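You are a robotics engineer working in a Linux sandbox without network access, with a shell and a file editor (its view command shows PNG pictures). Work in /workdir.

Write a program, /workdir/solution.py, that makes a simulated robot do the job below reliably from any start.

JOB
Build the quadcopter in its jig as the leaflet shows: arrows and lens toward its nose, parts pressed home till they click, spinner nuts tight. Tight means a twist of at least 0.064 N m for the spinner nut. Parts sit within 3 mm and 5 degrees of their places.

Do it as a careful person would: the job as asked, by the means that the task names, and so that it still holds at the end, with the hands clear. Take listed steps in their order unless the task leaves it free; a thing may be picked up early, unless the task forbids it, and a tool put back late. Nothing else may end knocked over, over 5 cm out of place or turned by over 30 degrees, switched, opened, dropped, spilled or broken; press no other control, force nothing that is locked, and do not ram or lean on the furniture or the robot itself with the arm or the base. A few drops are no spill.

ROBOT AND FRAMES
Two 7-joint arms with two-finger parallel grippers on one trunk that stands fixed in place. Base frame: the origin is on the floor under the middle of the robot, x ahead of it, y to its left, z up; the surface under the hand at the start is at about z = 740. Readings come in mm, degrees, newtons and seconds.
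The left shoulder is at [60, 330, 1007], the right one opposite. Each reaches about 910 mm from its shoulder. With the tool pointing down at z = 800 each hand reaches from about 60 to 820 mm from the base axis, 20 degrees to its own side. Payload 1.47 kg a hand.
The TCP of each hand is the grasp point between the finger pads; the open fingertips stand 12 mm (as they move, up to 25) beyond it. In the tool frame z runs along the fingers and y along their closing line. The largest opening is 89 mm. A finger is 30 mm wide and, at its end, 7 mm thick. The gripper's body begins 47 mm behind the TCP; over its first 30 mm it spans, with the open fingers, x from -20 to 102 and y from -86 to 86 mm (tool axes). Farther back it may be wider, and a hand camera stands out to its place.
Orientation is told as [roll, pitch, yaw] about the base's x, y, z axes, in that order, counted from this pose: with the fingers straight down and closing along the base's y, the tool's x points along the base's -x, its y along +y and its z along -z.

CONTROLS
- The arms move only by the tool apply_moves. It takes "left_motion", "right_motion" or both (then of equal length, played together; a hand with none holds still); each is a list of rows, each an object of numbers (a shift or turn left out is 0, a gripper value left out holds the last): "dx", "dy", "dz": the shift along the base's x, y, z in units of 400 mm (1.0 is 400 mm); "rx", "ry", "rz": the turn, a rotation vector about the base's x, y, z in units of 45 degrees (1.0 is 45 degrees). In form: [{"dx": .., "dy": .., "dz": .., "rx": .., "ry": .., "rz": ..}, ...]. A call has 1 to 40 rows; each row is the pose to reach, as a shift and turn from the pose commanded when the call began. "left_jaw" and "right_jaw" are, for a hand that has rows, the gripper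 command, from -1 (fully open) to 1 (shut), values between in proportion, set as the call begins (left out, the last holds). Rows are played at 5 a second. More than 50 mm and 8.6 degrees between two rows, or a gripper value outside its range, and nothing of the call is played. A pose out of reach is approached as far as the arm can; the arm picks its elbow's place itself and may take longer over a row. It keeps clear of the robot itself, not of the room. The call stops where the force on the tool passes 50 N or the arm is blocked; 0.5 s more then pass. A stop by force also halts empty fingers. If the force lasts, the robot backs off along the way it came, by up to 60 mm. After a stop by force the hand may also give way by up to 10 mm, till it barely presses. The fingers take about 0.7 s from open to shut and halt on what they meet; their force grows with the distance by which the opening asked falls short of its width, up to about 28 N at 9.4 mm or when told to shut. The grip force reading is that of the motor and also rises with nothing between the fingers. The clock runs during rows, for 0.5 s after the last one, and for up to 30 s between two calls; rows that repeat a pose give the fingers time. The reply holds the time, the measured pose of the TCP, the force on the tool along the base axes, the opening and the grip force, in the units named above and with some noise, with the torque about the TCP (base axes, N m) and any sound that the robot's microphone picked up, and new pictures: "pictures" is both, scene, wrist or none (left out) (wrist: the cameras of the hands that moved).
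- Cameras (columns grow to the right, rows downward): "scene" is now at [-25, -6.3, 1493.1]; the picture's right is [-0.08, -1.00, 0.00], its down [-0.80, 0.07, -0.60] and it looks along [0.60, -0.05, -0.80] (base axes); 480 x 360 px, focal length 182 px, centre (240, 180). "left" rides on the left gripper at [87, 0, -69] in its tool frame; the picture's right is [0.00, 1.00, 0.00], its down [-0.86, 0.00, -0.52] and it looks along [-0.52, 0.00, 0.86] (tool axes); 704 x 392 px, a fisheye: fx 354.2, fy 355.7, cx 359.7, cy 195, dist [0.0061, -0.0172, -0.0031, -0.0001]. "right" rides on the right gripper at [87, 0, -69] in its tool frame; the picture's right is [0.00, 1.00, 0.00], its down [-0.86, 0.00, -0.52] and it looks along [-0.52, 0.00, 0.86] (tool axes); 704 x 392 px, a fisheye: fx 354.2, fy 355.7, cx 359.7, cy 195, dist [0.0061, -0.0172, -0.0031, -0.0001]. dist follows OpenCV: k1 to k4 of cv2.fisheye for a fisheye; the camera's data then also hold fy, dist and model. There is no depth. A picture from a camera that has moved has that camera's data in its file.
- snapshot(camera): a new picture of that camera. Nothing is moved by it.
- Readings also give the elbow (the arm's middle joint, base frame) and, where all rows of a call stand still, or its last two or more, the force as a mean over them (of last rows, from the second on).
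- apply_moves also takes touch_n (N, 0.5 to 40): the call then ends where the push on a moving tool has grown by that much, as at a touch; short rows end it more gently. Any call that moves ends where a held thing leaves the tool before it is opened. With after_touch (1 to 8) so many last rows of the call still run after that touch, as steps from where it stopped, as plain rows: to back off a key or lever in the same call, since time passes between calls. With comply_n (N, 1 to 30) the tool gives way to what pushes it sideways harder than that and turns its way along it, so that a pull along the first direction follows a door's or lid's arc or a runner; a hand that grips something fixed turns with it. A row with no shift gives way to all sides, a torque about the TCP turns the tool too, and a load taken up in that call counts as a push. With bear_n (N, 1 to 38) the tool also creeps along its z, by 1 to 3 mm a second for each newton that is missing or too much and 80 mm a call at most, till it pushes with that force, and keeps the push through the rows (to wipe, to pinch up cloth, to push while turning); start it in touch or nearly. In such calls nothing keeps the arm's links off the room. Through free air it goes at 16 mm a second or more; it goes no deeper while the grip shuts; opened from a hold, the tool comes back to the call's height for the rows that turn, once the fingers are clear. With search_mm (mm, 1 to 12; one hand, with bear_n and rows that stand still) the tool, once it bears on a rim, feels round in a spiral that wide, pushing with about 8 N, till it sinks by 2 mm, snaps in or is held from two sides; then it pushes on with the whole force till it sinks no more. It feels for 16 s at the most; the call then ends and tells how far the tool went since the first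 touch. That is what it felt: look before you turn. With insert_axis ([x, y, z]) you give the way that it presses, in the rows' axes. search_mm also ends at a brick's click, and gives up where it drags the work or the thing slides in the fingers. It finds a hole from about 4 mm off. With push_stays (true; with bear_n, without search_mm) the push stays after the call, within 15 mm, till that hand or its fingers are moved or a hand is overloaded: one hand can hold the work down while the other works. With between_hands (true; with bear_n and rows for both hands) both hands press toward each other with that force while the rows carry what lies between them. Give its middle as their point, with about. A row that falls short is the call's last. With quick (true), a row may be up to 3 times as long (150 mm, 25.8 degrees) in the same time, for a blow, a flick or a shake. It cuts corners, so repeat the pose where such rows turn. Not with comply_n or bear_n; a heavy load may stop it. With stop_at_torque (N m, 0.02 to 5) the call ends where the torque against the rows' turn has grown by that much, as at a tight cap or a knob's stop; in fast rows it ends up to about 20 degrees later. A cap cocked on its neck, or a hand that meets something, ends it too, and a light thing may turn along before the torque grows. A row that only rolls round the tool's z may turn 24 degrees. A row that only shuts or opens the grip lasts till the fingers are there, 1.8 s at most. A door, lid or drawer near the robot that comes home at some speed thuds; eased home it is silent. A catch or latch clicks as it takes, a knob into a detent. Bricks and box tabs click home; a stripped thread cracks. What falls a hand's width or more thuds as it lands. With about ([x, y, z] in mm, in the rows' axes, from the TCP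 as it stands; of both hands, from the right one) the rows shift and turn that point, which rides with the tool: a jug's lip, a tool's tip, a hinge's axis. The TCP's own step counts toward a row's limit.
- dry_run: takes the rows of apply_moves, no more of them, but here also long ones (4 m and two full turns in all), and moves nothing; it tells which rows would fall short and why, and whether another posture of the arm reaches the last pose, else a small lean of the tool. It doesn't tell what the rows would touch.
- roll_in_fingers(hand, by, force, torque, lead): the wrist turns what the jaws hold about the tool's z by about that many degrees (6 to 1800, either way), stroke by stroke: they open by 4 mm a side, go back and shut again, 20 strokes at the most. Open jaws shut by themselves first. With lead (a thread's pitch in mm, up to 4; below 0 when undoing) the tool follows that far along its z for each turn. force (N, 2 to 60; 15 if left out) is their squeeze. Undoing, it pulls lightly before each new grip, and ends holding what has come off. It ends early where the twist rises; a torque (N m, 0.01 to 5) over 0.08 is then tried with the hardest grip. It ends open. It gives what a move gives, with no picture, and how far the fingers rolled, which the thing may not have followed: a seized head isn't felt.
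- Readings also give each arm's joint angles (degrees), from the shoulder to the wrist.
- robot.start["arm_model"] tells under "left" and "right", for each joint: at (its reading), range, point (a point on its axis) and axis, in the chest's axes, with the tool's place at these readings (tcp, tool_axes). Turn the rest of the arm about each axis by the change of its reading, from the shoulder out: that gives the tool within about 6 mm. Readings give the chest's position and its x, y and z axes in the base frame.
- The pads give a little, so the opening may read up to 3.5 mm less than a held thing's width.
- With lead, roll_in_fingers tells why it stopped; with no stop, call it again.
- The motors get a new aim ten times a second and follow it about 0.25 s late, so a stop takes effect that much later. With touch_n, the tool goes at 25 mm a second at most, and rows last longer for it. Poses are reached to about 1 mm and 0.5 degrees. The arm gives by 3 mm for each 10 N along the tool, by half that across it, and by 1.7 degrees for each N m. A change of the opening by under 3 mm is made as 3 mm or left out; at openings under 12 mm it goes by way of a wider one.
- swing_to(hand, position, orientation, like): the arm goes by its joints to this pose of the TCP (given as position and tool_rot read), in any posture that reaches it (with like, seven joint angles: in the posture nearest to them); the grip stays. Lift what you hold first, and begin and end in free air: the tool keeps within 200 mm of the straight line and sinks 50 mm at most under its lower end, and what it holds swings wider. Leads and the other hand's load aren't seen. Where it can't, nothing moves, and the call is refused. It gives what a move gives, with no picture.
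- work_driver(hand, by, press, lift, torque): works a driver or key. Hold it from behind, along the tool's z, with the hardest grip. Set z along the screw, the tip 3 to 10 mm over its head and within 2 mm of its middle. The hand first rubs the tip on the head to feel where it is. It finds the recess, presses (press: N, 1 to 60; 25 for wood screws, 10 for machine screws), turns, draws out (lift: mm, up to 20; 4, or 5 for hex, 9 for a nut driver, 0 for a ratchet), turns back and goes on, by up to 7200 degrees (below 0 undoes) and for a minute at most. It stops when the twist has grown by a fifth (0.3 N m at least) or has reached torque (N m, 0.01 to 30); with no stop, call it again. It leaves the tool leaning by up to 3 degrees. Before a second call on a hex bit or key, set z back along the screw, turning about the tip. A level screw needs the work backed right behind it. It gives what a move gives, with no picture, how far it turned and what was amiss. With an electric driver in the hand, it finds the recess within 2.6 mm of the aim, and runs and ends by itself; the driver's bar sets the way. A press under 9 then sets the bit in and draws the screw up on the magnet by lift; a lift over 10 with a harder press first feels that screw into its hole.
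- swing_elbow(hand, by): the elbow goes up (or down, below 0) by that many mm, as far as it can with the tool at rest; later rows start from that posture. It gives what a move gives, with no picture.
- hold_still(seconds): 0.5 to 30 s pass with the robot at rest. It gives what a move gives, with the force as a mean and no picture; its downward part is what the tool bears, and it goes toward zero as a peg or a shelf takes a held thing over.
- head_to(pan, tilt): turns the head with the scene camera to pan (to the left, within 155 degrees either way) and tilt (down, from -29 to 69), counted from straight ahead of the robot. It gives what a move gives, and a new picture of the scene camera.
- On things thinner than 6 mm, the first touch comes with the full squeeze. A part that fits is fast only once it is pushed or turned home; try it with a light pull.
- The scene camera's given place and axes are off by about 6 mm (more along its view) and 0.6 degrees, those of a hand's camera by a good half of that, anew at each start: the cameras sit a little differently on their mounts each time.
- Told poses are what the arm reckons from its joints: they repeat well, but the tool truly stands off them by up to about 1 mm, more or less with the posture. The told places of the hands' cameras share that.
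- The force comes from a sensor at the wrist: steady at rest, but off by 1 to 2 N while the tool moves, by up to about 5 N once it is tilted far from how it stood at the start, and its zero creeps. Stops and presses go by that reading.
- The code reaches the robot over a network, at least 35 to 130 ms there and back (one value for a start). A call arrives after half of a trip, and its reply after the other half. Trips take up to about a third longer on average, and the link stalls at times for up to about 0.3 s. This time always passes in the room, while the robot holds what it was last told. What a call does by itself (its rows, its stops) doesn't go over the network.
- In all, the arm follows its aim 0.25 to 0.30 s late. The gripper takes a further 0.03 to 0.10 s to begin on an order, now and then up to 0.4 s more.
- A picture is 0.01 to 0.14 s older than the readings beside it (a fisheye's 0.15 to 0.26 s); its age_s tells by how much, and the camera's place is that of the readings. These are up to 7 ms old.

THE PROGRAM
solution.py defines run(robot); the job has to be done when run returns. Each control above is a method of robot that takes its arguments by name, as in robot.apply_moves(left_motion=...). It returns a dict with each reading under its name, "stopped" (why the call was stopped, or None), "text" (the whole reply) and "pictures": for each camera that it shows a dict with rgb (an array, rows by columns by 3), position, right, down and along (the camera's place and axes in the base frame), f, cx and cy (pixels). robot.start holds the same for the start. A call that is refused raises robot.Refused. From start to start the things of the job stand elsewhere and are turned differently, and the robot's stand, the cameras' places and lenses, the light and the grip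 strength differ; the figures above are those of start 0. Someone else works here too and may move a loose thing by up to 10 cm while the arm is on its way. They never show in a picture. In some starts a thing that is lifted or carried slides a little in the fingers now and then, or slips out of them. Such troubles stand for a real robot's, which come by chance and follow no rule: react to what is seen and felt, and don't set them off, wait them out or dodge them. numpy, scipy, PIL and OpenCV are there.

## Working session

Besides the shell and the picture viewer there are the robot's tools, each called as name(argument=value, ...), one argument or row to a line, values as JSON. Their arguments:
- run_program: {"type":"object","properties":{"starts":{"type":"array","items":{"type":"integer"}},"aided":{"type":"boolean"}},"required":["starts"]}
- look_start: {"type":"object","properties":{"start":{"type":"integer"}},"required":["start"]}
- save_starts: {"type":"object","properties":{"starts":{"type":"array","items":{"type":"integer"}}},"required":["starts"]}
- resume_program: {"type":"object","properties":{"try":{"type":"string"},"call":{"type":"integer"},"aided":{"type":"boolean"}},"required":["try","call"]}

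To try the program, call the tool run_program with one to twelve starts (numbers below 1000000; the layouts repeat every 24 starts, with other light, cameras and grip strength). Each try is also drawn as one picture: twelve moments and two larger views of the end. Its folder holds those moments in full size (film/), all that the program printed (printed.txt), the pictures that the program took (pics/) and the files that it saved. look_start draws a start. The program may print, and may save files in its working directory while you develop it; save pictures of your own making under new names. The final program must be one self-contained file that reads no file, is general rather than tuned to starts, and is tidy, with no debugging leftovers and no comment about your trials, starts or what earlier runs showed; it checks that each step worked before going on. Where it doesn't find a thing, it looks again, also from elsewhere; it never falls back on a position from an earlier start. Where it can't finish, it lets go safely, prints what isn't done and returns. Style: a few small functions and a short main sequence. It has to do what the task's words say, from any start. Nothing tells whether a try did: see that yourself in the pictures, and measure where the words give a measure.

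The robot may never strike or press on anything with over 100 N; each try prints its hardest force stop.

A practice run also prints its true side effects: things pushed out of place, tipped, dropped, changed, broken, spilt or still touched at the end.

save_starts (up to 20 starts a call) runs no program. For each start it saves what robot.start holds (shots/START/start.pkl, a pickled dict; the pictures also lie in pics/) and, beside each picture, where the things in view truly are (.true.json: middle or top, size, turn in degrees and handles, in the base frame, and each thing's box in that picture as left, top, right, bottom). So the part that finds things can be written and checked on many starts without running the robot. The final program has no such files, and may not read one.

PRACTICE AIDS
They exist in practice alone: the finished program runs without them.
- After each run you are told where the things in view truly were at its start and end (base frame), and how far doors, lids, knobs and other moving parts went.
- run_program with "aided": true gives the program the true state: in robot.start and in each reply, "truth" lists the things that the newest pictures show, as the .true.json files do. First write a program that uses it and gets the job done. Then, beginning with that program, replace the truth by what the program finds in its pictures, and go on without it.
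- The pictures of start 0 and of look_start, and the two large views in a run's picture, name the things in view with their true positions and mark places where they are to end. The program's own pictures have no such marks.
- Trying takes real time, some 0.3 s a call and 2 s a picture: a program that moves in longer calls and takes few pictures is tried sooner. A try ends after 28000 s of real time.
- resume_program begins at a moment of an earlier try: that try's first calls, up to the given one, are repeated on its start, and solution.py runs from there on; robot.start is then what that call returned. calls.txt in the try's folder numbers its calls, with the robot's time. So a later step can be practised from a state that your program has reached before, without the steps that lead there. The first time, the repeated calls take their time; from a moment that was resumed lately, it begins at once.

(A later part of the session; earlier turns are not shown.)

```bash
cd /workdir; cat src/80_build.py
```

```text
# ---------------------------------------------------------------- building

PUSHES, FIRM_PUSHES = (16, 20, 24), (20, 26, 32)
TIGHT, NUT_LEAD, NUT_WIDTH = 0.064, 0.8, 15.6
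ATTEMPTS, STROKES = 16, 36


class Builder(Bench):
    """The steps of the work. Each raises a Setback where it fails, with the hand empty and clear."""

    def pick(self, part, move):
        """Takes hold of a part, once a last look has shown it in its place; returns its pose in the tool's axes."""
        hand, grip, part.pose = move.hand, move.grip, move.start
        opening = self.terrain(hand, part).opening(part.pose @ grip, move.width)
        hand.grip(opening)
        self.travel(hand, part.pose @ grip @ shift(z=-STANDOFF))
        self.sight(part, hand.look())
        if distance(part.pose, move.start) > 4 or twist(part.pose, move.start) > 10:
            raise Setback("it has shifted")
        tool, part.lost = part.pose @ grip, True
        hand.settle(tool @ shift(z=-30))
        hand.feel(tool[:3, 3] - hand.pose[:3, 3], 5)
        least = move.width if abs(grip[0, 3]) < 12 or part.kind.supplied is not ON_RACK else 0
        if distance(hand.pose, tool) > 2.5 or not hand.close_on(least, move.width):
            hand.withdraw(opening)
            raise Setback("the fingers did not get hold of it")
        across, _, deeper = (inverse(tool) @ hand.pose)[:3, 3]
        part.lost, part.views = False, []
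        return shift(-across, 0, -deeper) @ inverse(grip)

    def handle(self, part, move, finish):
        """Picks a part up and finishes the move with it. If that fails, the part is put back where it was."""
        part.attempts.append(move)
        hand, hold = move.hand, self.pick(part, move)
        try:
            hand.move(raised(hand.aim, 25), pace=15)
            finish(part, move, hold)
            part.attempts.pop()
        except Setback:
            if hand.holding:
                self.put_back(part, move, hold)
            elif hand.dropped:
                part.pose, part.lost, part.tumbled = hand.pose @ hold, True, True
                hand.grip(move.width)
            hand.load = None
            raise

    def put_back(self, part, move, hold):
        hand, part.lost, part.tumbled = move.hand, True, True
        try:
            hand.move(raised(hand.aim, 25), pace=15)
            self.set_down(part, move._replace(end=move.start), hold)
        except Setback:
            if hand.holding:
                hand.feel(-hand.pose[2, 3] * UP + TABLE * UP)
                hand.withdraw(move.width + USUAL_PLAY)
            part.pose = hand.pose @ hold

    def set_down(self, part, move, hold):
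        """Sets a held part down, and looks how it has come to rest."""
        hand, tool = move.hand, move.end @ inverse(hold)
        self.travel(hand, raised(tool, 20), part, hold)
        hand.feel(tool[:3, 3] - hand.pose[:3, 3] - 1.5 * UP, 3)
        # A propeller that is pinched by the edges of a blade rolls on to its side.
        rolled = part.kind.supplied is ON_RACK and hand.opening < move.width - 7
        part.pose = raised(move.end @ part.kind.tilts[1], 6.3) if rolled else righted(move.end)
        part.tumbled = part.lost = True
        hand.grip(self.terrain(hand, part).opening(tool, move.width))
        hand.withdraw()
        self.views = [hand.look()]
        views = self.seen_apart(self.views, part)
        score, pose = best_fit(views, part.shape, [part.pose], 4)
        if score > max(SURE, resting_fit(views, part.kind, part.core, part.rests, 12)[0] - 0.1):
            part.pose, part.views, part.lost = pose, self.views, False

    def frame_seen(self, views, *hiding):
        """The pose of the frame as these views have it, which takes in the small errors of the arm and the camera."""
        fitted = [part for part in self.parts if part.seat is not None]
        return refine([view.without([*fitted, *hiding]) for view in views], FRAME, self.frame.pose, (1, 1, 0.2, 0.05, 0.05, 0.3))

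    def in_hand(self, part, hand, view, hold):
        """Just how a held part sits in the fingers by this view. If it has slid, it is to be gripped anew."""
        shape, pose, axes = part.shape, hand.pose @ hold, hand.pose
        spin = 4 if part.kind.supplied is ON_RACK else 0.5
        if spin > 1:
            pose = scan([view], shape, [pose @ turn(z=a) for a in range(-24, 25, 4)], 0)[0][1]
        firm = refine([view], shape, pose, (1.2, 0.7, 0.2, 0.3, 1, spin), axes)
        slides = [nudge(pose, shape.solids[0].middle, (0, 0, z, 0, a, 0), axes)
                  for z in (3.5, 5, 7, 10) for a in (-10, -5, 0, 5, 10)]
        score, rival = likeness([view], shape, firm)[0], scan([view], shape, slides, 1.2, axes[:3, :2].T)[0][0]
        if max(rival, 0.5 * SURE) > score + 0.04 * len(part.attempts):
            raise Setback("it has slid in the fingers")
        return inverse(hand.pose) @ firm

    def fit(self, part, move, hold):
        """Brings a held part over its seat, lines it up by a picture, and presses it home."""
        hand, kind, seat = move.hand, part.kind, inverse(self.frame.pose) @ move.end
        self.travel(hand, raised(move.end, kind.entry + 12) @ inverse(hold), part, hold)
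        view = hand.look()
        hold = hold if part.shape is NUT else self.in_hand(part, hand, view, hold)
        tool = self.frame_seen([view], Thing(part.shape, hand.pose @ hold)) @ seat @ inverse(hold)
        short = lambda: not hand.clicked and hand.pose[2, 3] - tool[2, 3] > max(2.8, kind.entry / 2)
        hand.settle(raised(tool, kind.entry + 3))
        zero, hand.clicked = hand.force[2], False
        hand.feel(-(kind.entry + 4) * UP)
        for _ in range(2):
            if short():
                hand.press([12], zero, search_mm=4)
        if not (short() or hand.clicked or part.shape is NUT):
            hand.press(PUSHES if kind.clicks else PUSHES[1:2], zero)
        if short() or (hand.dropped and not hand.clicked):
            raise Setback("it did not go into its seat")
        if not hand.clicked and hand.pose[2, 3] < tool[2, 3] - 6:
            self.offset_seen(part, seat, [hand.look()])
        hand.withdraw(self.terrain(hand, part).opening(tool, move.width))
        part.pose, part.seat = move.end, seat
        self.secure(part, hand)

    def secure(self, part, hand):
        """Sees to it that a part which is in its seat is fast there."""
        try:
            if part.shape is NUT:
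                part.loose = not self.tighten(part)
            elif not hand.clicked and (not self.sits_home(part, hand) or part.kind.clicks):
                if not self.push_home(part) and not self.sits_home(part, hand):
                    raise Setback("it does not sit home")
        except Setback:
            part.seat, part.lost, part.tumbled = None, True, True
            raise

    def sits_home(self, part, hand):
        """Whether a part is seen all the way down in its seat. In doubt, a second view decides."""
        views = [hand.look()]
        return self.offset_seen(part, part.seat, views) < 1.5 or \
            self.offset_seen(part, part.seat, views + self.gaze(part.middle, besides=views)) < 2

    def offset_seen(self, part, seat, views):
        """How far above its seat the views show a part."""
        seat = self.frame_seen(views) @ seat
        score, pose = best_fit(views, part.shape, [raised(seat, z) for z in (0, 2, 4, 7)], 1.2, (0.4, 0.4, 3, 1, 1, 2))
        if score < 0.7 * SURE:
            raise Setback("it is not to be seen in its seat")
        return pose[2, 3] - seat[2, 3]

    def take_stance(self, part, point, depth, width, rolls=(0,)):
        """Brings a hand over a fitted part, along a line through this point; returns the hand and its pose at work."""
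        choices = []
        for hand in self.hands:
            poses, terrain = stances(hand, point, fingertips(width) - depth), self.terrain(hand, part)
            costs = np.mean([terrain.cost(poses @ turn(z=roll), width) for roll in rolls], 0) + (lean(poses) / 4) ** 2
            choices.append((costs.min() + distance(hand.pose, part.pose) / 500, hand, poses[costs.argmin()]))
        cost, hand, tool = min(choices, key=lambda choice: choice[0])
        if not np.isfinite(cost):
            raise Setback("no hand can get at it")
        hand.grip(width and width + 8)
        self.travel(hand, tool @ shift(z=-STANDOFF))
        tool = self.frame_seen([hand.look()]) @ inverse(self.frame.pose) @ tool
        hand.settle(tool @ shift(z=-18))
        return hand, tool

    def push_home(self, part):
        """Presses on a fitted part with the shut fingers; tells whether it clicked."""
        hand, _ = self.take_stance(part, carry(part.pose, part.shape.corners[:, 2].max() * UP), -3, 0)
        zero, hand.clicked = hand.force[2], False
        hand.feel(-35 * UP)
        hand.press(FIRM_PUSHES, zero)
        hand.withdraw()
        return hand.clicked

    def tighten(self, nut):
        """Screws a nut down its shaft until the fingers slip on it. Once it bears, its twist is read all along the stroke."""
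        hand, tool = self.take_stance(nut, carry(nut.pose, 6.5 * UP), 4, NUT_WIDTH, range(-90, 1, 18))
        hand.settle(tool)
        felt = 0
        for stroke in range(STROKES):
            bearing = felt > 0.5 * TIGHT
            felt = hand.wring(raised(tool, -min(2.5, stroke * NUT_LEAD / 4)), NUT_WIDTH + 8, 11 if bearing else 1)
            if hand.opening < NUT_WIDTH - 3 or (bearing and felt > 1.05 * TIGHT):
                break
        gone = hand.opening < NUT_WIDTH - 3
        hand.withdraw(NUT_WIDTH + 8)
        if gone:
            raise Setback("it is not on its shaft")
        return felt > TIGHT

    def push_clear(self, part, hand, tool, way):
        """Slides a part over the table with the shut fingers."""
        hand.grip(0)
        self.travel(hand, tool @ shift(z=-STANDOFF))
        hand.feel(tool[:3, 3] - hand.pose[:3, 3])
        part.pose, part.lost, part.tumbled = shift(*0.85 * way) @ part.pose, True, True
        hand.feel(way, 8)
        hand.withdraw()

    def make_room(self, part):
        """Frees a part that can't be gripped: moves a neighbour away, grips with less room to spare, or pushes it clear."""
        for other in sorted(self.others(part), key=lambda other: gap(other.points, part.points).min()):
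            move = other.seat is None and gap(other.points, part.points).min() < 45 and self.plan_staging(other, LEVEL)
            if move:
                return self.handle(other, move, self.set_down)
        if move := self.plan_staging(part, LEVEL, margin=3):
            return self.handle(part, move, self.set_down)
        if push := self.plan_pushing(part):
            return self.push_clear(part, *push)
        part.lost = True
        raise Setback("no way to grip it was found")

    def stage(self, part, seat):
        """One move toward having the part upright at a handy spot."""
        if move := self.plan_staging(part, seat):
            self.handle(part, move, self.set_down)
        else:
            self.make_room(part)

    def persist(self, part, step):
        """Repeats a step with a part until the step tells that it is done."""
        for _ in range(ATTEMPTS):
            try:
                for lost in [other for other in self.parts if other.lost]:
                    self.recover(lost)
                if step():
                    return
            except Setback as setback:
                print(f"Trying the {part.kind.name} again: {setback}.")
        raise Setback(f"the {part.kind.name} could not be fitted")

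    def install(self, part, seat):
        """One move toward having the part in its seat; tells whether it is there."""
        if move := self.plan_fitting(part, seat):
            self.handle(part, move, self.fit)
        else:
            self.stage(part, seat)
        return part.seat is not None

    def fetch_early(self, part):
        """Moves a part if the parts that are fitted before it would keep the hands from it; tells whether it may stay."""
        last = max(k for k, (name, _) in enumerate(SEATS) if name == part.kind.name)
        earlier = [Thing(KINDS[name].shape, self.frame.pose @ seat) for name, seat in SEATS[:last]]
        if gap(part.middle, self.frame.points) > 90 or self.plan_staging(part, LEVEL, more=earlier):
            return True
        self.stage(part, LEVEL)
        return False

    def build(self, step):
        """Does one step of the leaflet. Parts that lie on top of others go first, each to the nearest free seat."""
        free = list(step)
        while free:
            pairs = [(part, k) for part in self.parts for k, (name, _) in enumerate(free)
                     if part.seat is None and part.kind.name == name]
            part, k = min(pairs, key=lambda pair: distance(pair[0].pose, self.frame.pose @ free[pair[1]][1]) - 100 * pair[0].middle[2])
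            seat = free.pop(k)[1]
            self.persist(part, lambda: self.install(part, seat))

    def stand_down(self):
        """Takes the hands clear, and tells what is left to do."""
        for hand in self.hands:
            with suppress(Setback):
                hand.move(raised(hand.aim, 40))
        with suppress(Setback):
            self.go_home()
        left = Counter(name for name, _ in SEATS) - Counter(part.kind.name for part in self.parts if part.seat is not None and not part.loose)
        print(f"Not fitted: {', '.join(f'{n} x {name}' for name, n in left.items())}." if left else "The quadcopter is built.")


def run(robot):
    builder = Builder(robot)
    try:
        builder.get_bearings()
        builder.take_stock()
        for part in builder.parts:
            builder.persist(part, lambda: builder.fetch_early(part))
        for step in LEAFLET:
            builder.build(step)
    except Setback as setback:
        print(f"Stopped: {setback}.")
    builder.stand_down()
```

```bash
cd /workdir; cat src/70_work.py src/60_plan.py
```

```text
# ---------------------------------------------------------------- the bench

SURE, CERTAIN, CLOSE, PUSH = 0.4, 0.55, 255, 55
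# The hands keep to this area about the frame. A wall may stand just beyond it.
KIT_AREA = box(720, 1200, 0)
SURVEYS = [((480, 330), (770, 330), (770, 70), (550, 70)), ((560, 200), (620, 330), (780, 220), (620, 20))]


class Bench:
    """The two hands, and what is known of the table."""

    def __init__(self, robot):
        self.hands = [Hand(robot, side) for side in SHOULDERS]
        self.frame, self.fixtures = None, []
        self.parts, self.views, self.clutter = [], [], np.zeros((0, 3))
        self.bounds = box((0, 1000), 960, 0)

    def others(self, part):
        return [other for other in self.parts if other is not part and not other.lost]

    def terrain(self, hand, but=None, more=(), margin=9):
        """What is in a hand's way: the things on the table, the other hand at home, and all beyond the kit's area."""
        bodies = [carry(thing.pose, solid.corners) for thing in (*self.fixtures, *self.others(but), *more)
                  for solid in thing.shape.solids]
        (_, right, _), (back, left, _) = self.bounds.min(0), self.bounds.max(0)
        idle = next(other.home for other in self.hands if other is not hand)
        bodies += [box((back, 2000), 2000, 4000), box(4000, (left, 1000), 4000), box(4000, (-1000, right), 4000),
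                   box((-400, 110), 190, 2000) + idle[:3, 3]]
        elbow_room = (left if hand.side == "left" else -right) + 20 - abs(SHOULDERS[hand.side][1])
        return Terrain(hand.side, elbow_room, bodies, self.clutter, margin)

    def travel(self, hand, goal, part=None, hold=None):
        """Takes a hand to the goal, with the part that it holds, once the other hand is out of the way."""
        for other in self.hands:
            if other is not hand and distance(other.pose, other.home) > 30:
                follow(other, other.home, *plan_route(other, self.terrain(other), other.home, np.zeros((0, 3))))
        load = carry(hold, part.shape.surface[::4]) if part else np.zeros((0, 3))
        follow(hand, goal, *plan_route(hand, self.terrain(hand, part), goal, load))

    def nearest_first(self, point):
        return sorted(self.hands, key=lambda hand: np.linalg.norm(point - SHOULDERS[hand.side]))

    def gaze(self, point, hands=None, besides=None, **choices):
        """A close view of a point, as a list that is empty if there is none. Besides other views, it is a slanting one."""
        avoided = [] if besides is None else [-UP, *[point - view.camera[:3, 3] for view in besides]]
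        for hand in hands or self.nearest_first(point):
            poses, terrain = viewpoints(hand, point, **choices), self.terrain(hand)
            room = terrain.headroom(terrain.wide, poses, np.vstack(gripper_points(FULL_OPENING, 0)))
            poses = [pose for pose in poses[(terrain.strain(poses) < 0.7) & (room > 25)]
                     if all(angle((pose @ hand.lens)[:3, 2], sight) > 30 for sight in avoided)]
            for pose in poses[:3]:
                with suppress(NoWay):
                    self.travel(hand, pose)
                    if hand.opening < 60:
                        hand.grip(FULL_OPENING)
                    return [hand.look()]
        return []

    def survey(self, spots):
        """Views of the whole table from high above. Each hand starts and ends at home."""
        views = []
        for hand in self.hands:
            hand.grip(FULL_OPENING)
            pictures = []
            for x, y in spots:
                hand.swing(viewpoints(hand, np.array([x, y * np.sign(hand.home[1, 3]), TABLE]), [380], [0])[1])
                pictures.append(hand.picture())
            hand.swing(hand.home)
            colours = np.vstack([picture["rgb"][20:240:4, 100:600:4] for picture in pictures]) + 1.0
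            hand.cast = np.median(colours / colours.mean(2, keepdims=True), (0, 1)).astype(np.float32)
            views += [View(hand, picture, hand.opening) for picture in pictures]
        return views

    def far_corner(self, hand):
        """A view of the table beside and behind the leaflet, on this hand's side."""
        point = self.frame.middle + (170, 340 * np.sign(hand.home[1, 3]), -30)
        return self.gaze(point, [hand], ranges=(360, 300))

    def go_home(self):
        for hand in self.hands:
            if distance(hand.pose, hand.home) > 30:
                self.travel(hand, hand.home)

    def map_table(self, frames):
        """Sets the cameras right on the frame, and maps the rack and whatever else stands about."""
        self.frame = Thing(FRAME, calibrate(self.views, frames))
        self.fixtures, self.bounds = [self.frame, Thing(JIG, self.frame.pose)], self.frame.middle + KIT_AREA
        self.views = [View(view.hand, view.picture, view.opening) for view in self.views]
        score, pose = find_rack([view.without(self.fixtures) for view in self.views], self.frame.pose)
        if score < SURE:
            raise Setback("the propellers' rack was not found")
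        self.fixtures.append(Thing(RACK, pose))
        self.clutter = skyline(self.views)
        self.claim(*self.fixtures)

    def claim(self, *things):
        """Takes known things off the map of unknown ones."""
        self.clutter = self.clutter[gap(self.clutter, np.vstack([thing.points for thing in things])) > 22]

    def get_bearings(self):
        for hand in self.hands:
            hand.swing(shift(130, 0, 50) @ hand.home)
        for spots in SURVEYS:
            self.views += self.survey(spots)
            fits = {hand: find_frame([view for view in self.views if view.hand is hand]) for hand in self.hands}
            if all(score > 0.3 for score, _ in fits.values()):
                break
        else:
            raise Setback("the frame was not found")
        self.map_table({hand: pose for hand, (_, pose) in fits.items()})
        for hand in self.hands:
            for rolls in (-85, -60, -30), (85, 60, 30):
                self.views += self.gaze(self.frame.middle, [hand], rolls=rolls)
            self.views += self.far_corner(hand)
        self.map_table(dict.fromkeys(self.hands, self.frame.pose))

    def seen_apart(self, views, part):
        """The views, blind to the things that might be taken for a part, but not to those that it may lie on."""
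        if part.tumbled:
            apart = [other for other in self.others(part) if other.seat is None or other.kind is part.kind]
            return [view.without(apart) for view in views]
        return [view.without(self.fixtures[:2 if part.kind.supplied is ON_RACK else 3] + self.others(part)) for view in views]

    def ground(self, points):
        """How high the plate is that lies under each point: the jig's, the rack's, or none."""
        plates = [(thing.shape.solids[0], carry(inverse(thing.pose), points)) for thing in self.fixtures[1:]]
        return np.max([plate.corners[:, 2].max() * (plate.depth(at * (1, 1, 0) + UP) > 0) for plate, at in plates], 0)

    def examine(self, part, point):
        """How well a part fits about this point when seen from close by, as (likeness, pose, views)."""
        close = lambda: [view for view in nearest(self.views, point) if view.range_to(point) < CLOSE]
        for count in range(3 if part.tumbled else 1):
            if len(close()) <= count:
                self.views += self.gaze(point, besides=close() if count else None)
        views, reach = nearest(self.views, point), max(6, part.shape.radius / 4)
        if part.tumbled:
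            score, pose = loose_fit(self.seen_apart(views, part), part.kind, point, self.ground)
        else:
            score, pose = resting_fit(self.seen_apart(views, part), part.kind, point, part.rests, reach, self.ground(point))
        points = carry(pose, part.shape.corners)
        sunk = np.percentile(TABLE + self.ground(points) - points[:, 2], 98)
        return score - 0.1 * (not close()), raised(pose, np.clip(sunk, 0, 3)), views[:2]

    def search(self, part):
        """Looks for a part in the views at hand and checks the likeliest places; tells whether it is found."""
        fits = candidates(self.seen_apart(self.views, part), part, self.frame.middle + 0.95 * KIT_AREA)
        if part.tumbled:
            fits = ranked((score + 0.2 * ramp(np.linalg.norm(point - part.middle), 200, 60), point) for score, point in fits)
        found = [(SURE, None, [])]
        for score, point in fits[:4]:
            if score > 0.6 * SURE and ranked(found)[0][0] < CERTAIN:
                found.append(self.examine(part, point))
        _, pose, views = ranked(found)[0]
        if views:
            part.pose, part.views, part.lost = pose, views, False
            self.claim(part)
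        return bool(views)

    def find(self, part):
        """Finds a part, looking again and from elsewhere if need be."""
        for spots in (None, *SURVEYS):
            if spots:
                self.go_home()
                self.views = self.survey(spots) + [view for hand in self.hands for view in self.far_corner(hand)]
            if self.search(part):
                return
        raise Setback(f"the {part.kind.name} was not found")

    def take_stock(self):
        """Finds every part of the kit, those with a colour of their own first."""
        for name, _ in sorted(SEATS, key=lambda seat: KINDS[seat[0]].shape.solids[0].colour not in HUES):
            part = Thing(KINDS[name].shape, None, KINDS[name])
            self.find(part)
            self.parts.append(part)
        self.views = []

    def sight(self, part, view):
        """Corrects the pose of a part by a new view of it."""
        views, expected = self.seen_apart([view, *part.views], part), part.pose
        turned = [nudge(expected, part.shape.solids[0].middle, (0, 0, 0, 0, 0, a)) for a in (90, 180, 270)]
        (score, pose), rival = (best_fit(views[:1], part.shape, poses, 6) for poses in ([expected], turned))
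        if rival[0] > score + 0.04:
            score, pose = rival
        pose = min((pose @ twin for twin in part.kind.twins), key=lambda same: twist(same, expected))
        moved = distance(pose, expected) > 4 or twist(pose, expected) > 10
        part.lost = score < SURE or (moved and score < CERTAIN)
        if part.lost:
            raise Setback("it does not lie where it was expected")
        unmoved = distance(pose, expected) < 2 and twist(pose, expected) < 6
        part.pose, part.views = refine(views, part.shape, pose) if unmoved else pose, [view]

    def recover(self, part):
        """Finds a part that is not where it was."""
        self.views = self.gaze(part.middle * (1, 1, 0) + TABLE * UP, ranges=(300, 250))
        self.find(part)

    def free_spots(self, part, hand, seat):
        """Bare spots of the table in front of the robot, handy for this hand and for the one nearest the seat."""
        spots = np.array(list(product(range(350, 560, 20), range(-340, 341, 20), [TABLE])))
        taken = np.vstack([self.clutter, *[thing.points for thing in self.fixtures + self.others(part)]])
        room = gap(spots, taken) - part.shape.radius
        reach = [np.linalg.norm(spots - SHOULDERS[one.side], axis=1) for one in (hand, self.nearest_first(seat[:3, 3])[0])]
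        costs = sum(((span - 500) / 130) ** 2 for span in reach) + (np.clip(70 - room, 0, None) / 35) ** 2
        costs += np.linalg.norm(spots - part.middle, axis=1) / 500 + (np.clip(430 - spots[:, 0], 0, None) / 90) ** 2
        chosen = []
        for k in np.argsort(costs):
            if room[k] > 25 and len(chosen) < 5 and all(np.linalg.norm(spots[k] - spots[j]) > 70 for j in chosen):
                chosen.append(k)
        return spots[chosen], costs[chosen]

    def plan_fitting(self, part, seat):
        """The best move that takes a part straight to its seat, or None."""
        ends = np.array([self.frame.pose @ seat @ twin for twin in part.kind.twins])
        leans = 50, 65 if part.shape is ANTENNA else 20
        return cheapest(plan_move(hand, self.terrain(hand, part), part, ends, leans, central=True) for hand in self.hands)

    def plan_pushing(self, part):
        """A push that slides a part over clear table to where it can be gripped, as (hand, tool pose, way); or None."""
        pushes = []
        for hand in self.hands:
            before, after = self.terrain(hand), self.terrain(hand, part)
            for way in rod(PUSH, 0, 0, sides=12)[:12]:
                passed = np.array([shift(*way * share) @ part.pose for share in (0.3, 0.6, 0.9)])
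                if after.headroom(after.narrow, passed, part.shape.surface).min() > -2:
                    pushes.append(plan_push(hand, before, after, part, way))
        pushes = sorted((push for push in pushes if np.isfinite(push[0])), key=lambda push: push[0] + push[3][0] / PUSH)
        for _, hand, tool, way in pushes[:6]:
            start, part.pose = part.pose, shift(*0.85 * way) @ part.pose
            move, part.pose = self.plan_staging(part, LEVEL), start
            if move:
                return hand, tool, way
        return pushes[0][1:] if pushes else None

    def plan_staging(self, part, seat, **surroundings):
        """The best move that sets a part down at a free spot, as nearly upright as it can be got; or None."""
        kind, seat = part.kind, self.frame.pose @ seat
        rests = list(product(kind.tilts, [0]))
        choices = [(hand, self.terrain(hand, part, **surroundings), *self.free_spots(part, hand, seat)) for hand in self.hands]
        for way in (rests[0], *kind.rocking, *rests[1:]):
            rest, moves = lying_about(kind.shape, np.zeros(3), [way])[0], []
            for hand, terrain, spots, costs in choices:
                ends = np.array([shift(x, y) @ turn(z=a) @ rest for x, y, _ in spots for a in range(0, 360, 20)])
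                askew = [min(twist(end @ twin, seat) for twin in kind.twins[::len(kind.twins) // 4 or 1]) for end in ends]
                averted = 3 * ramp(dot(ends[:, :2, 2], unit(ends[:, :2, 3] - SHOULDERS[hand.side][:2]))[:, 0], -0.3, -1)
                moves.append(plan_move(hand, terrain, part, ends, (65, 70), 0.5 * costs.repeat(18) + np.array(askew) / 180 + averted))
            if any(moves):
                return cheapest(moves)
        return None


# ---------------------------------------------------------------- planning

CORNER = np.array([-100, -800])
LEAST_PLAY, USUAL_PLAY = 5, 10
SWING = np.array([50, 35, 35, 45, 60, 45, 150])
# Ways to bend a route, as changes of the joint angles: inward, upward, and by folding the arm. The smallest come first.
ARCHES = sorted((np.array([inward, -rise - 0.6 * fold, 0, fold, 0, 0, 0]) for inward, rise, fold
                 in product((0, 12, 25, -12), (0, 2, 4, 7, 10, 14, 19, 25, 32), (0, 12, 25, 45))), key=np.linalg.norm)


def lattice(spans, pitch):
    """Points all over the surface of a box."""
    points = np.array(list(product(*[np.linspace(a, b, int((b - a) / pitch) + 2) for a, b in spans])))
    return points[(np.isclose(points, points.min(0)) | np.isclose(points, points.max(0))).any(1)]


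@cache
def gripper_points(opening, shut):
    """Points on the fingers, and points on the rest of the gripper."""
    boxes = gripper_boxes(opening, shut)
    return np.vstack([lattice(spans, 6.5) for spans in boxes[:4]]), np.vstack([lattice(spans, 18) for spans in boxes[4:]])


class Terrain:
    """The room that one arm has: sideways, and over each spot of the table with a narrow and with a wide margin."""

    def __init__(self, side, elbow_room, bodies, tops, margin):
        self.side, self.elbow_room = side, elbow_room
        heights = np.full((1300, 1600), TABLE, np.float32)
        heights[self.cells(tops)] = tops[:, 2]
        heights = cv2.dilate(heights, np.ones((7, 7), np.uint8))
        drawn = np.zeros_like(heights)
        for corners in sorted(bodies, key=lambda corners: corners[:, 2].max()):
            cv2.fillConvexPoly(drawn, cv2.convexHull(np.column_stack(self.cells(corners)[::-1])), corners[:, 2].max())
        heights = np.maximum(heights, drawn)
        self.narrow, self.wide = cv2.dilate(heights, disc(5)), cv2.dilate(heights, np.ones((2 * margin + 1,) * 2, np.uint8))

    @staticmethod
    def cells(points):
        return tuple(np.clip(points[..., k] - CORNER[k] + 0.5, 0, end).astype(np.int32) for k, end in enumerate((1299, 1599)))

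    def headroom(self, heights, poses, points):
        """For each pose, how far the points that ride with it stay above everything."""
        placed = points @ poses[:, :3, :3].transpose(0, 2, 1) + poses[:, None, :3, 3]
        return (placed[..., 2] - heights[self.cells(placed)]).min(1, initial=np.inf)

    def strain(self, poses):
        """How near tool poses take the arm to its limits: 0 at ease, and infinite where they are out of reach."""
        angles, spare = joint_angles(self.side, poses)
        nearness = np.clip([(30 - spare) / 24, (spare - 340) / 60, (outreach(angles) - self.elbow_room + 20) / 20,
                            (40 - angles[..., 5]) / 28, (abs(angles[..., 4::2]).max(-1) - 90) / 72], 0, None)
        return np.where(nearness.max(0) < 1, (nearness ** 2).sum(0), np.inf)

    def cost(self, poses, width):
        """How awkward it is to grip or let go something this wide at each tool pose; infinite where it can't be done."""
        costs = self.strain(poses) + 0.3 * self.strain(poses @ shift(z=-STANDOFF))
        (tight, body), (fingers, _) = (gripper_points(width + play, width + 3) for play in (LEAST_PLAY, USUAL_PLAY))
        for heights, points, least, price in ((self.wide, body, 6, np.inf), (self.narrow, tight, 0.45, np.inf),
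                                              (self.narrow, fingers, 0.45, 0.5), (self.wide, fingers, 0.45, 0.4)):
            open_still = np.flatnonzero(np.isfinite(costs))
            costs[open_still[self.headroom(heights, poses[open_still], points) < least]] += price
        return costs

    def opening(self, pose, width):
        """How wide to open the fingers at this pose, round something this wide."""
        fingers = gripper_points(width + USUAL_PLAY, width + 3)[0]
        return width + (USUAL_PLAY if self.headroom(self.narrow, pose[None], fingers)[0] > 0 else LEAST_PLAY)


Grips = namedtuple("Grips", "tools widths tips costs central")


@cache
def grips(name):
    """The ways to hold a kind of part: tool poses in its axes, the corners of the fingertips, and how poor each is."""
    kind, rows = KINDS[name], []
    tilts = sorted({*range(-180, 180, 10), *range(-25, 26, 10)})
    for rank, (axis, corners) in enumerate(kind.pinches):
        width, middle = np.ptp(corners[:, "xyz".index(axis)]), corners.mean(0)
        face = lattice(zip(corners.min(0), corners.max(0)), 4)
        closing = {"y": LEVEL, "x": turn(z=90), "z": turn(x=90)}[axis]
        for tilt, side in product(tilts, ONE_WAY if kind.twins is ROUND else TWO_WAYS):
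            toward = shift(*middle) @ closing @ side @ turn(y=tilt) @ DOWN
            x, _, z = carry(inverse(toward), face).T
            for across, depth in product((0, -5, 5, -8, 8, -11, 11), (-3, -2, 0, 1, 2, 3, 4, 5, 7, 9)):
                within = np.clip(np.minimum(15 - abs(x - across), depth - z), 0, 4) / 4
                if within.max() > 0.7 and within.mean() > 0.05:
                    tips = toward @ shift(across, 0, depth)
                    rows.append((tips @ shift(z=-fingertips(width)), width, carry(tips, box(30.6, width + LEAST_PLAY + 14, 0)),
                                 0.3 * rank + 2 * (1 - within.mean()) ** 2 + (0.12 / within.mean()) ** 2 + (across / 14) ** 2, abs(middle[0]) < 10))
    return Grips(*map(np.array, zip(*rows)))


def leaning_costs(pose, choice, most):
    """For each of the grips on a part at this pose, the cost of its lean; infinite if too steep or too low."""
    leans = lean(pose @ choice.tools)
    return np.where((carry(pose, choice.tips)[..., 2].min(1) > TABLE + 0.45) & (leans < most + 1), (leans / most) ** 2, np.inf)


Move = namedtuple("Move", "cost hand start grip width end")


def plan_move(hand, terrain, part, ends, most_leans, extra=0.0, central=False):
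    """The best way for a hand to take a part to one of these poses, which all have the same tilt; or None."""
    tools, widths, _, costs, _ = choice = grips(part.kind.name)
    starts = np.array([part.pose @ twin for twin in part.kind.twins])
    costs = costs + np.where(choice.central >= central, leaning_costs(ends[0], choice, most_leans[1]), np.inf)
    costs = costs + [leaning_costs(start, choice, most_leans[0]) for start in starts]
    which, grip = np.nonzero(np.isfinite(costs))
    costs = costs[which, grip] + terrain.strain(starts[which] @ tools[grip])
    for failed in [move for move in part.attempts if move.hand is hand]:
        costs += 0.4 * alike(starts[which] @ tools[grip], failed.start @ failed.grip)
    order = np.argsort(costs)[:np.isfinite(costs).sum()]
    tried, moves = set(), []
    for batch in np.array_split(order, len(order) // 250 + 1):
        for width in set(widths[grip[batch]]):
            some = batch[widths[grip[batch]] == width]
            costs[some] += terrain.cost(starts[which[some]] @ tools[grip[some]], width)
        for k in batch[np.argsort(costs[batch])]:
            if np.isfinite(costs[k]) and grip[k] not in tried and len(moves) < 12:
                tried.add(grip[k])
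                there = terrain.cost(ends @ tools[grip[k]], widths[grip[k]]) + extra
                if np.isfinite(there.min()):
                    moves.append(Move(costs[k] + there.min(), hand, starts[which[k]], tools[grip[k]], widths[grip[k]],
                                      ends[there.argmin()]))
        if moves or len(tried) > 400:
            break
    return cheapest(moves)


def cheapest(moves):
    return min(filter(None, moves), key=lambda move: move.cost, default=None)


def plan_push(hand, before, after, part, way):
    """The best tool pose from which the shut fingers push a part this way, as (cost, hand, pose, way)."""
    turns = np.array([turn(z=aside) @ facing(hand.side, part.middle, tilt, roll) @ shift(z=-fingertips(0)) for aside, tilt, roll
                      in product(range(-60, 61, 20), (5, 20, 32, 45), range(-90, 91, 30))])[:, :3, :3]
    tips = box(30.6, 14 + LEAST_PLAY, 0) + fingertips(0) * UP
    corners = tips @ turns.transpose(0, 2, 1)
    behind = (part.points @ unit(way)).min() - part.middle @ unit(way) - (corners @ unit(way)).max(1) + corners.mean(1) @ unit(way)
    poses = np.tile(LEVEL, (3, len(turns), 1, 1))
    poses[..., :3, :3] = turns
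    poses[..., :3, 3] = part.middle - corners.mean(1) + (behind - np.array([[3], [8], [13]]))[..., None] * unit(way)
    poses[..., 2, 3] = part.points[:, 2].min() + 2 - corners[..., 2].min(1)
    poses, askew = poses.reshape(-1, 4, 4), np.tile(np.ptp(corners[..., 2], axis=1), 3)
    costs = (askew / 10) ** 2 + before.cost(poses, 0) + np.max([after.cost(shift(*way * share) @ poses, 0) for share in (0.3, 0.65, 1)], 0)
    return costs.min(), hand, poses[costs.argmin()], way


def backed_off(terrain, pose, points):
    """The nearest pose above or behind this one where the arm is at ease and well clear of everything."""
    poses = np.array([shift(*far * unit(UP - back * pose[:3, 2])) @ pose for far in range(0, 220, 12) for back in (0, 1, 9)])
    room = terrain.headroom(terrain.wide, poses, points)
    return poses[np.argmax(np.minimum(room, 24) - 100 * np.isinf(terrain.strain(poses)))]


def plan_route(hand, terrain, goal, load):
    """A way to the goal that is clear of everything: where to back off to, and the joint angles to pass from there."""
    side, points = hand.side, np.vstack([*gripper_points(10 * np.ceil(hand.opening / 10), 0), load])
    ends = np.array([backed_off(terrain, pose, points) for pose in (hand.aim, goal)])
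    (a, b), enough = joint_angles(side, ends)[0], min(16, terrain.headroom(terrain.wide, ends, points).min() - 3)
    routes = []
    for arch in ARCHES:
        corners = [a, *[a + (b - a) * share + arch for share in (0.1, 0.9) if arch.any()], b]
        stops = np.vstack([a, *[np.linspace(p, q, int(abs((q - p) / SWING).max()) + 2)[1:] for p, q in pairwise(corners)]])
        passed = np.vstack([np.linspace(p, q, 12) for p, q in pairwise(stops)])
        room = terrain.headroom(terrain.wide, np.array([tool_pose(side, angles) for angles in passed]), points)
        routes.append((min(room.min(), 17 + max(terrain.elbow_room, outreach(a)) - outreach(passed).max()), stops[1:]))
        if routes[-1][0] > enough:
            break
    room, stops = ranked(routes)[0]
    if room < min(5, enough) or np.isinf(terrain.strain(ends[1])):
        raise NoWay(f"no clear way was found for the {side} hand")
    return ends[0], stops


def follow(hand, goal, start, stops):
    """Takes a route. Its long run goes by the joints, which keeps the elbow up."""
    if distance(hand.aim, start) > 1:
        hand.move(start)
    for angles in stops:
        hand.swing(tool_pose(hand.side, angles), angles)
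    if distance(hand.aim, goal) > 0.3 or twist(hand.aim, goal) > 0.2:
        hand.move(goal)


def viewpoints(hand, point, ranges=(215, 250), rolls=(0, 35, -35, 70, -70, 110, -110)):
    """Tool poses from which the hand's camera looks straight at a point, the better ones first."""
    poses = [(facing(hand.side, point, tilt, roll), span) for span, roll, tilt in product(ranges, rolls, (20, 31, 10, 42, 55, -5, 66))]
    return np.array([shift(*point - carry(pose @ hand.lens, span * UP)) @ pose for pose, span in poses])


def stances(hand, point, depth):
    """Nearly upright tool poses whose axis runs through a point this far beyond the TCP."""
    return np.array([facing(hand.side, point, tilt, roll) @ shift(z=-depth)
                     for tilt, roll in product((0, 2, 4, 6, 9, 12), range(-150, 151, 15))])
```

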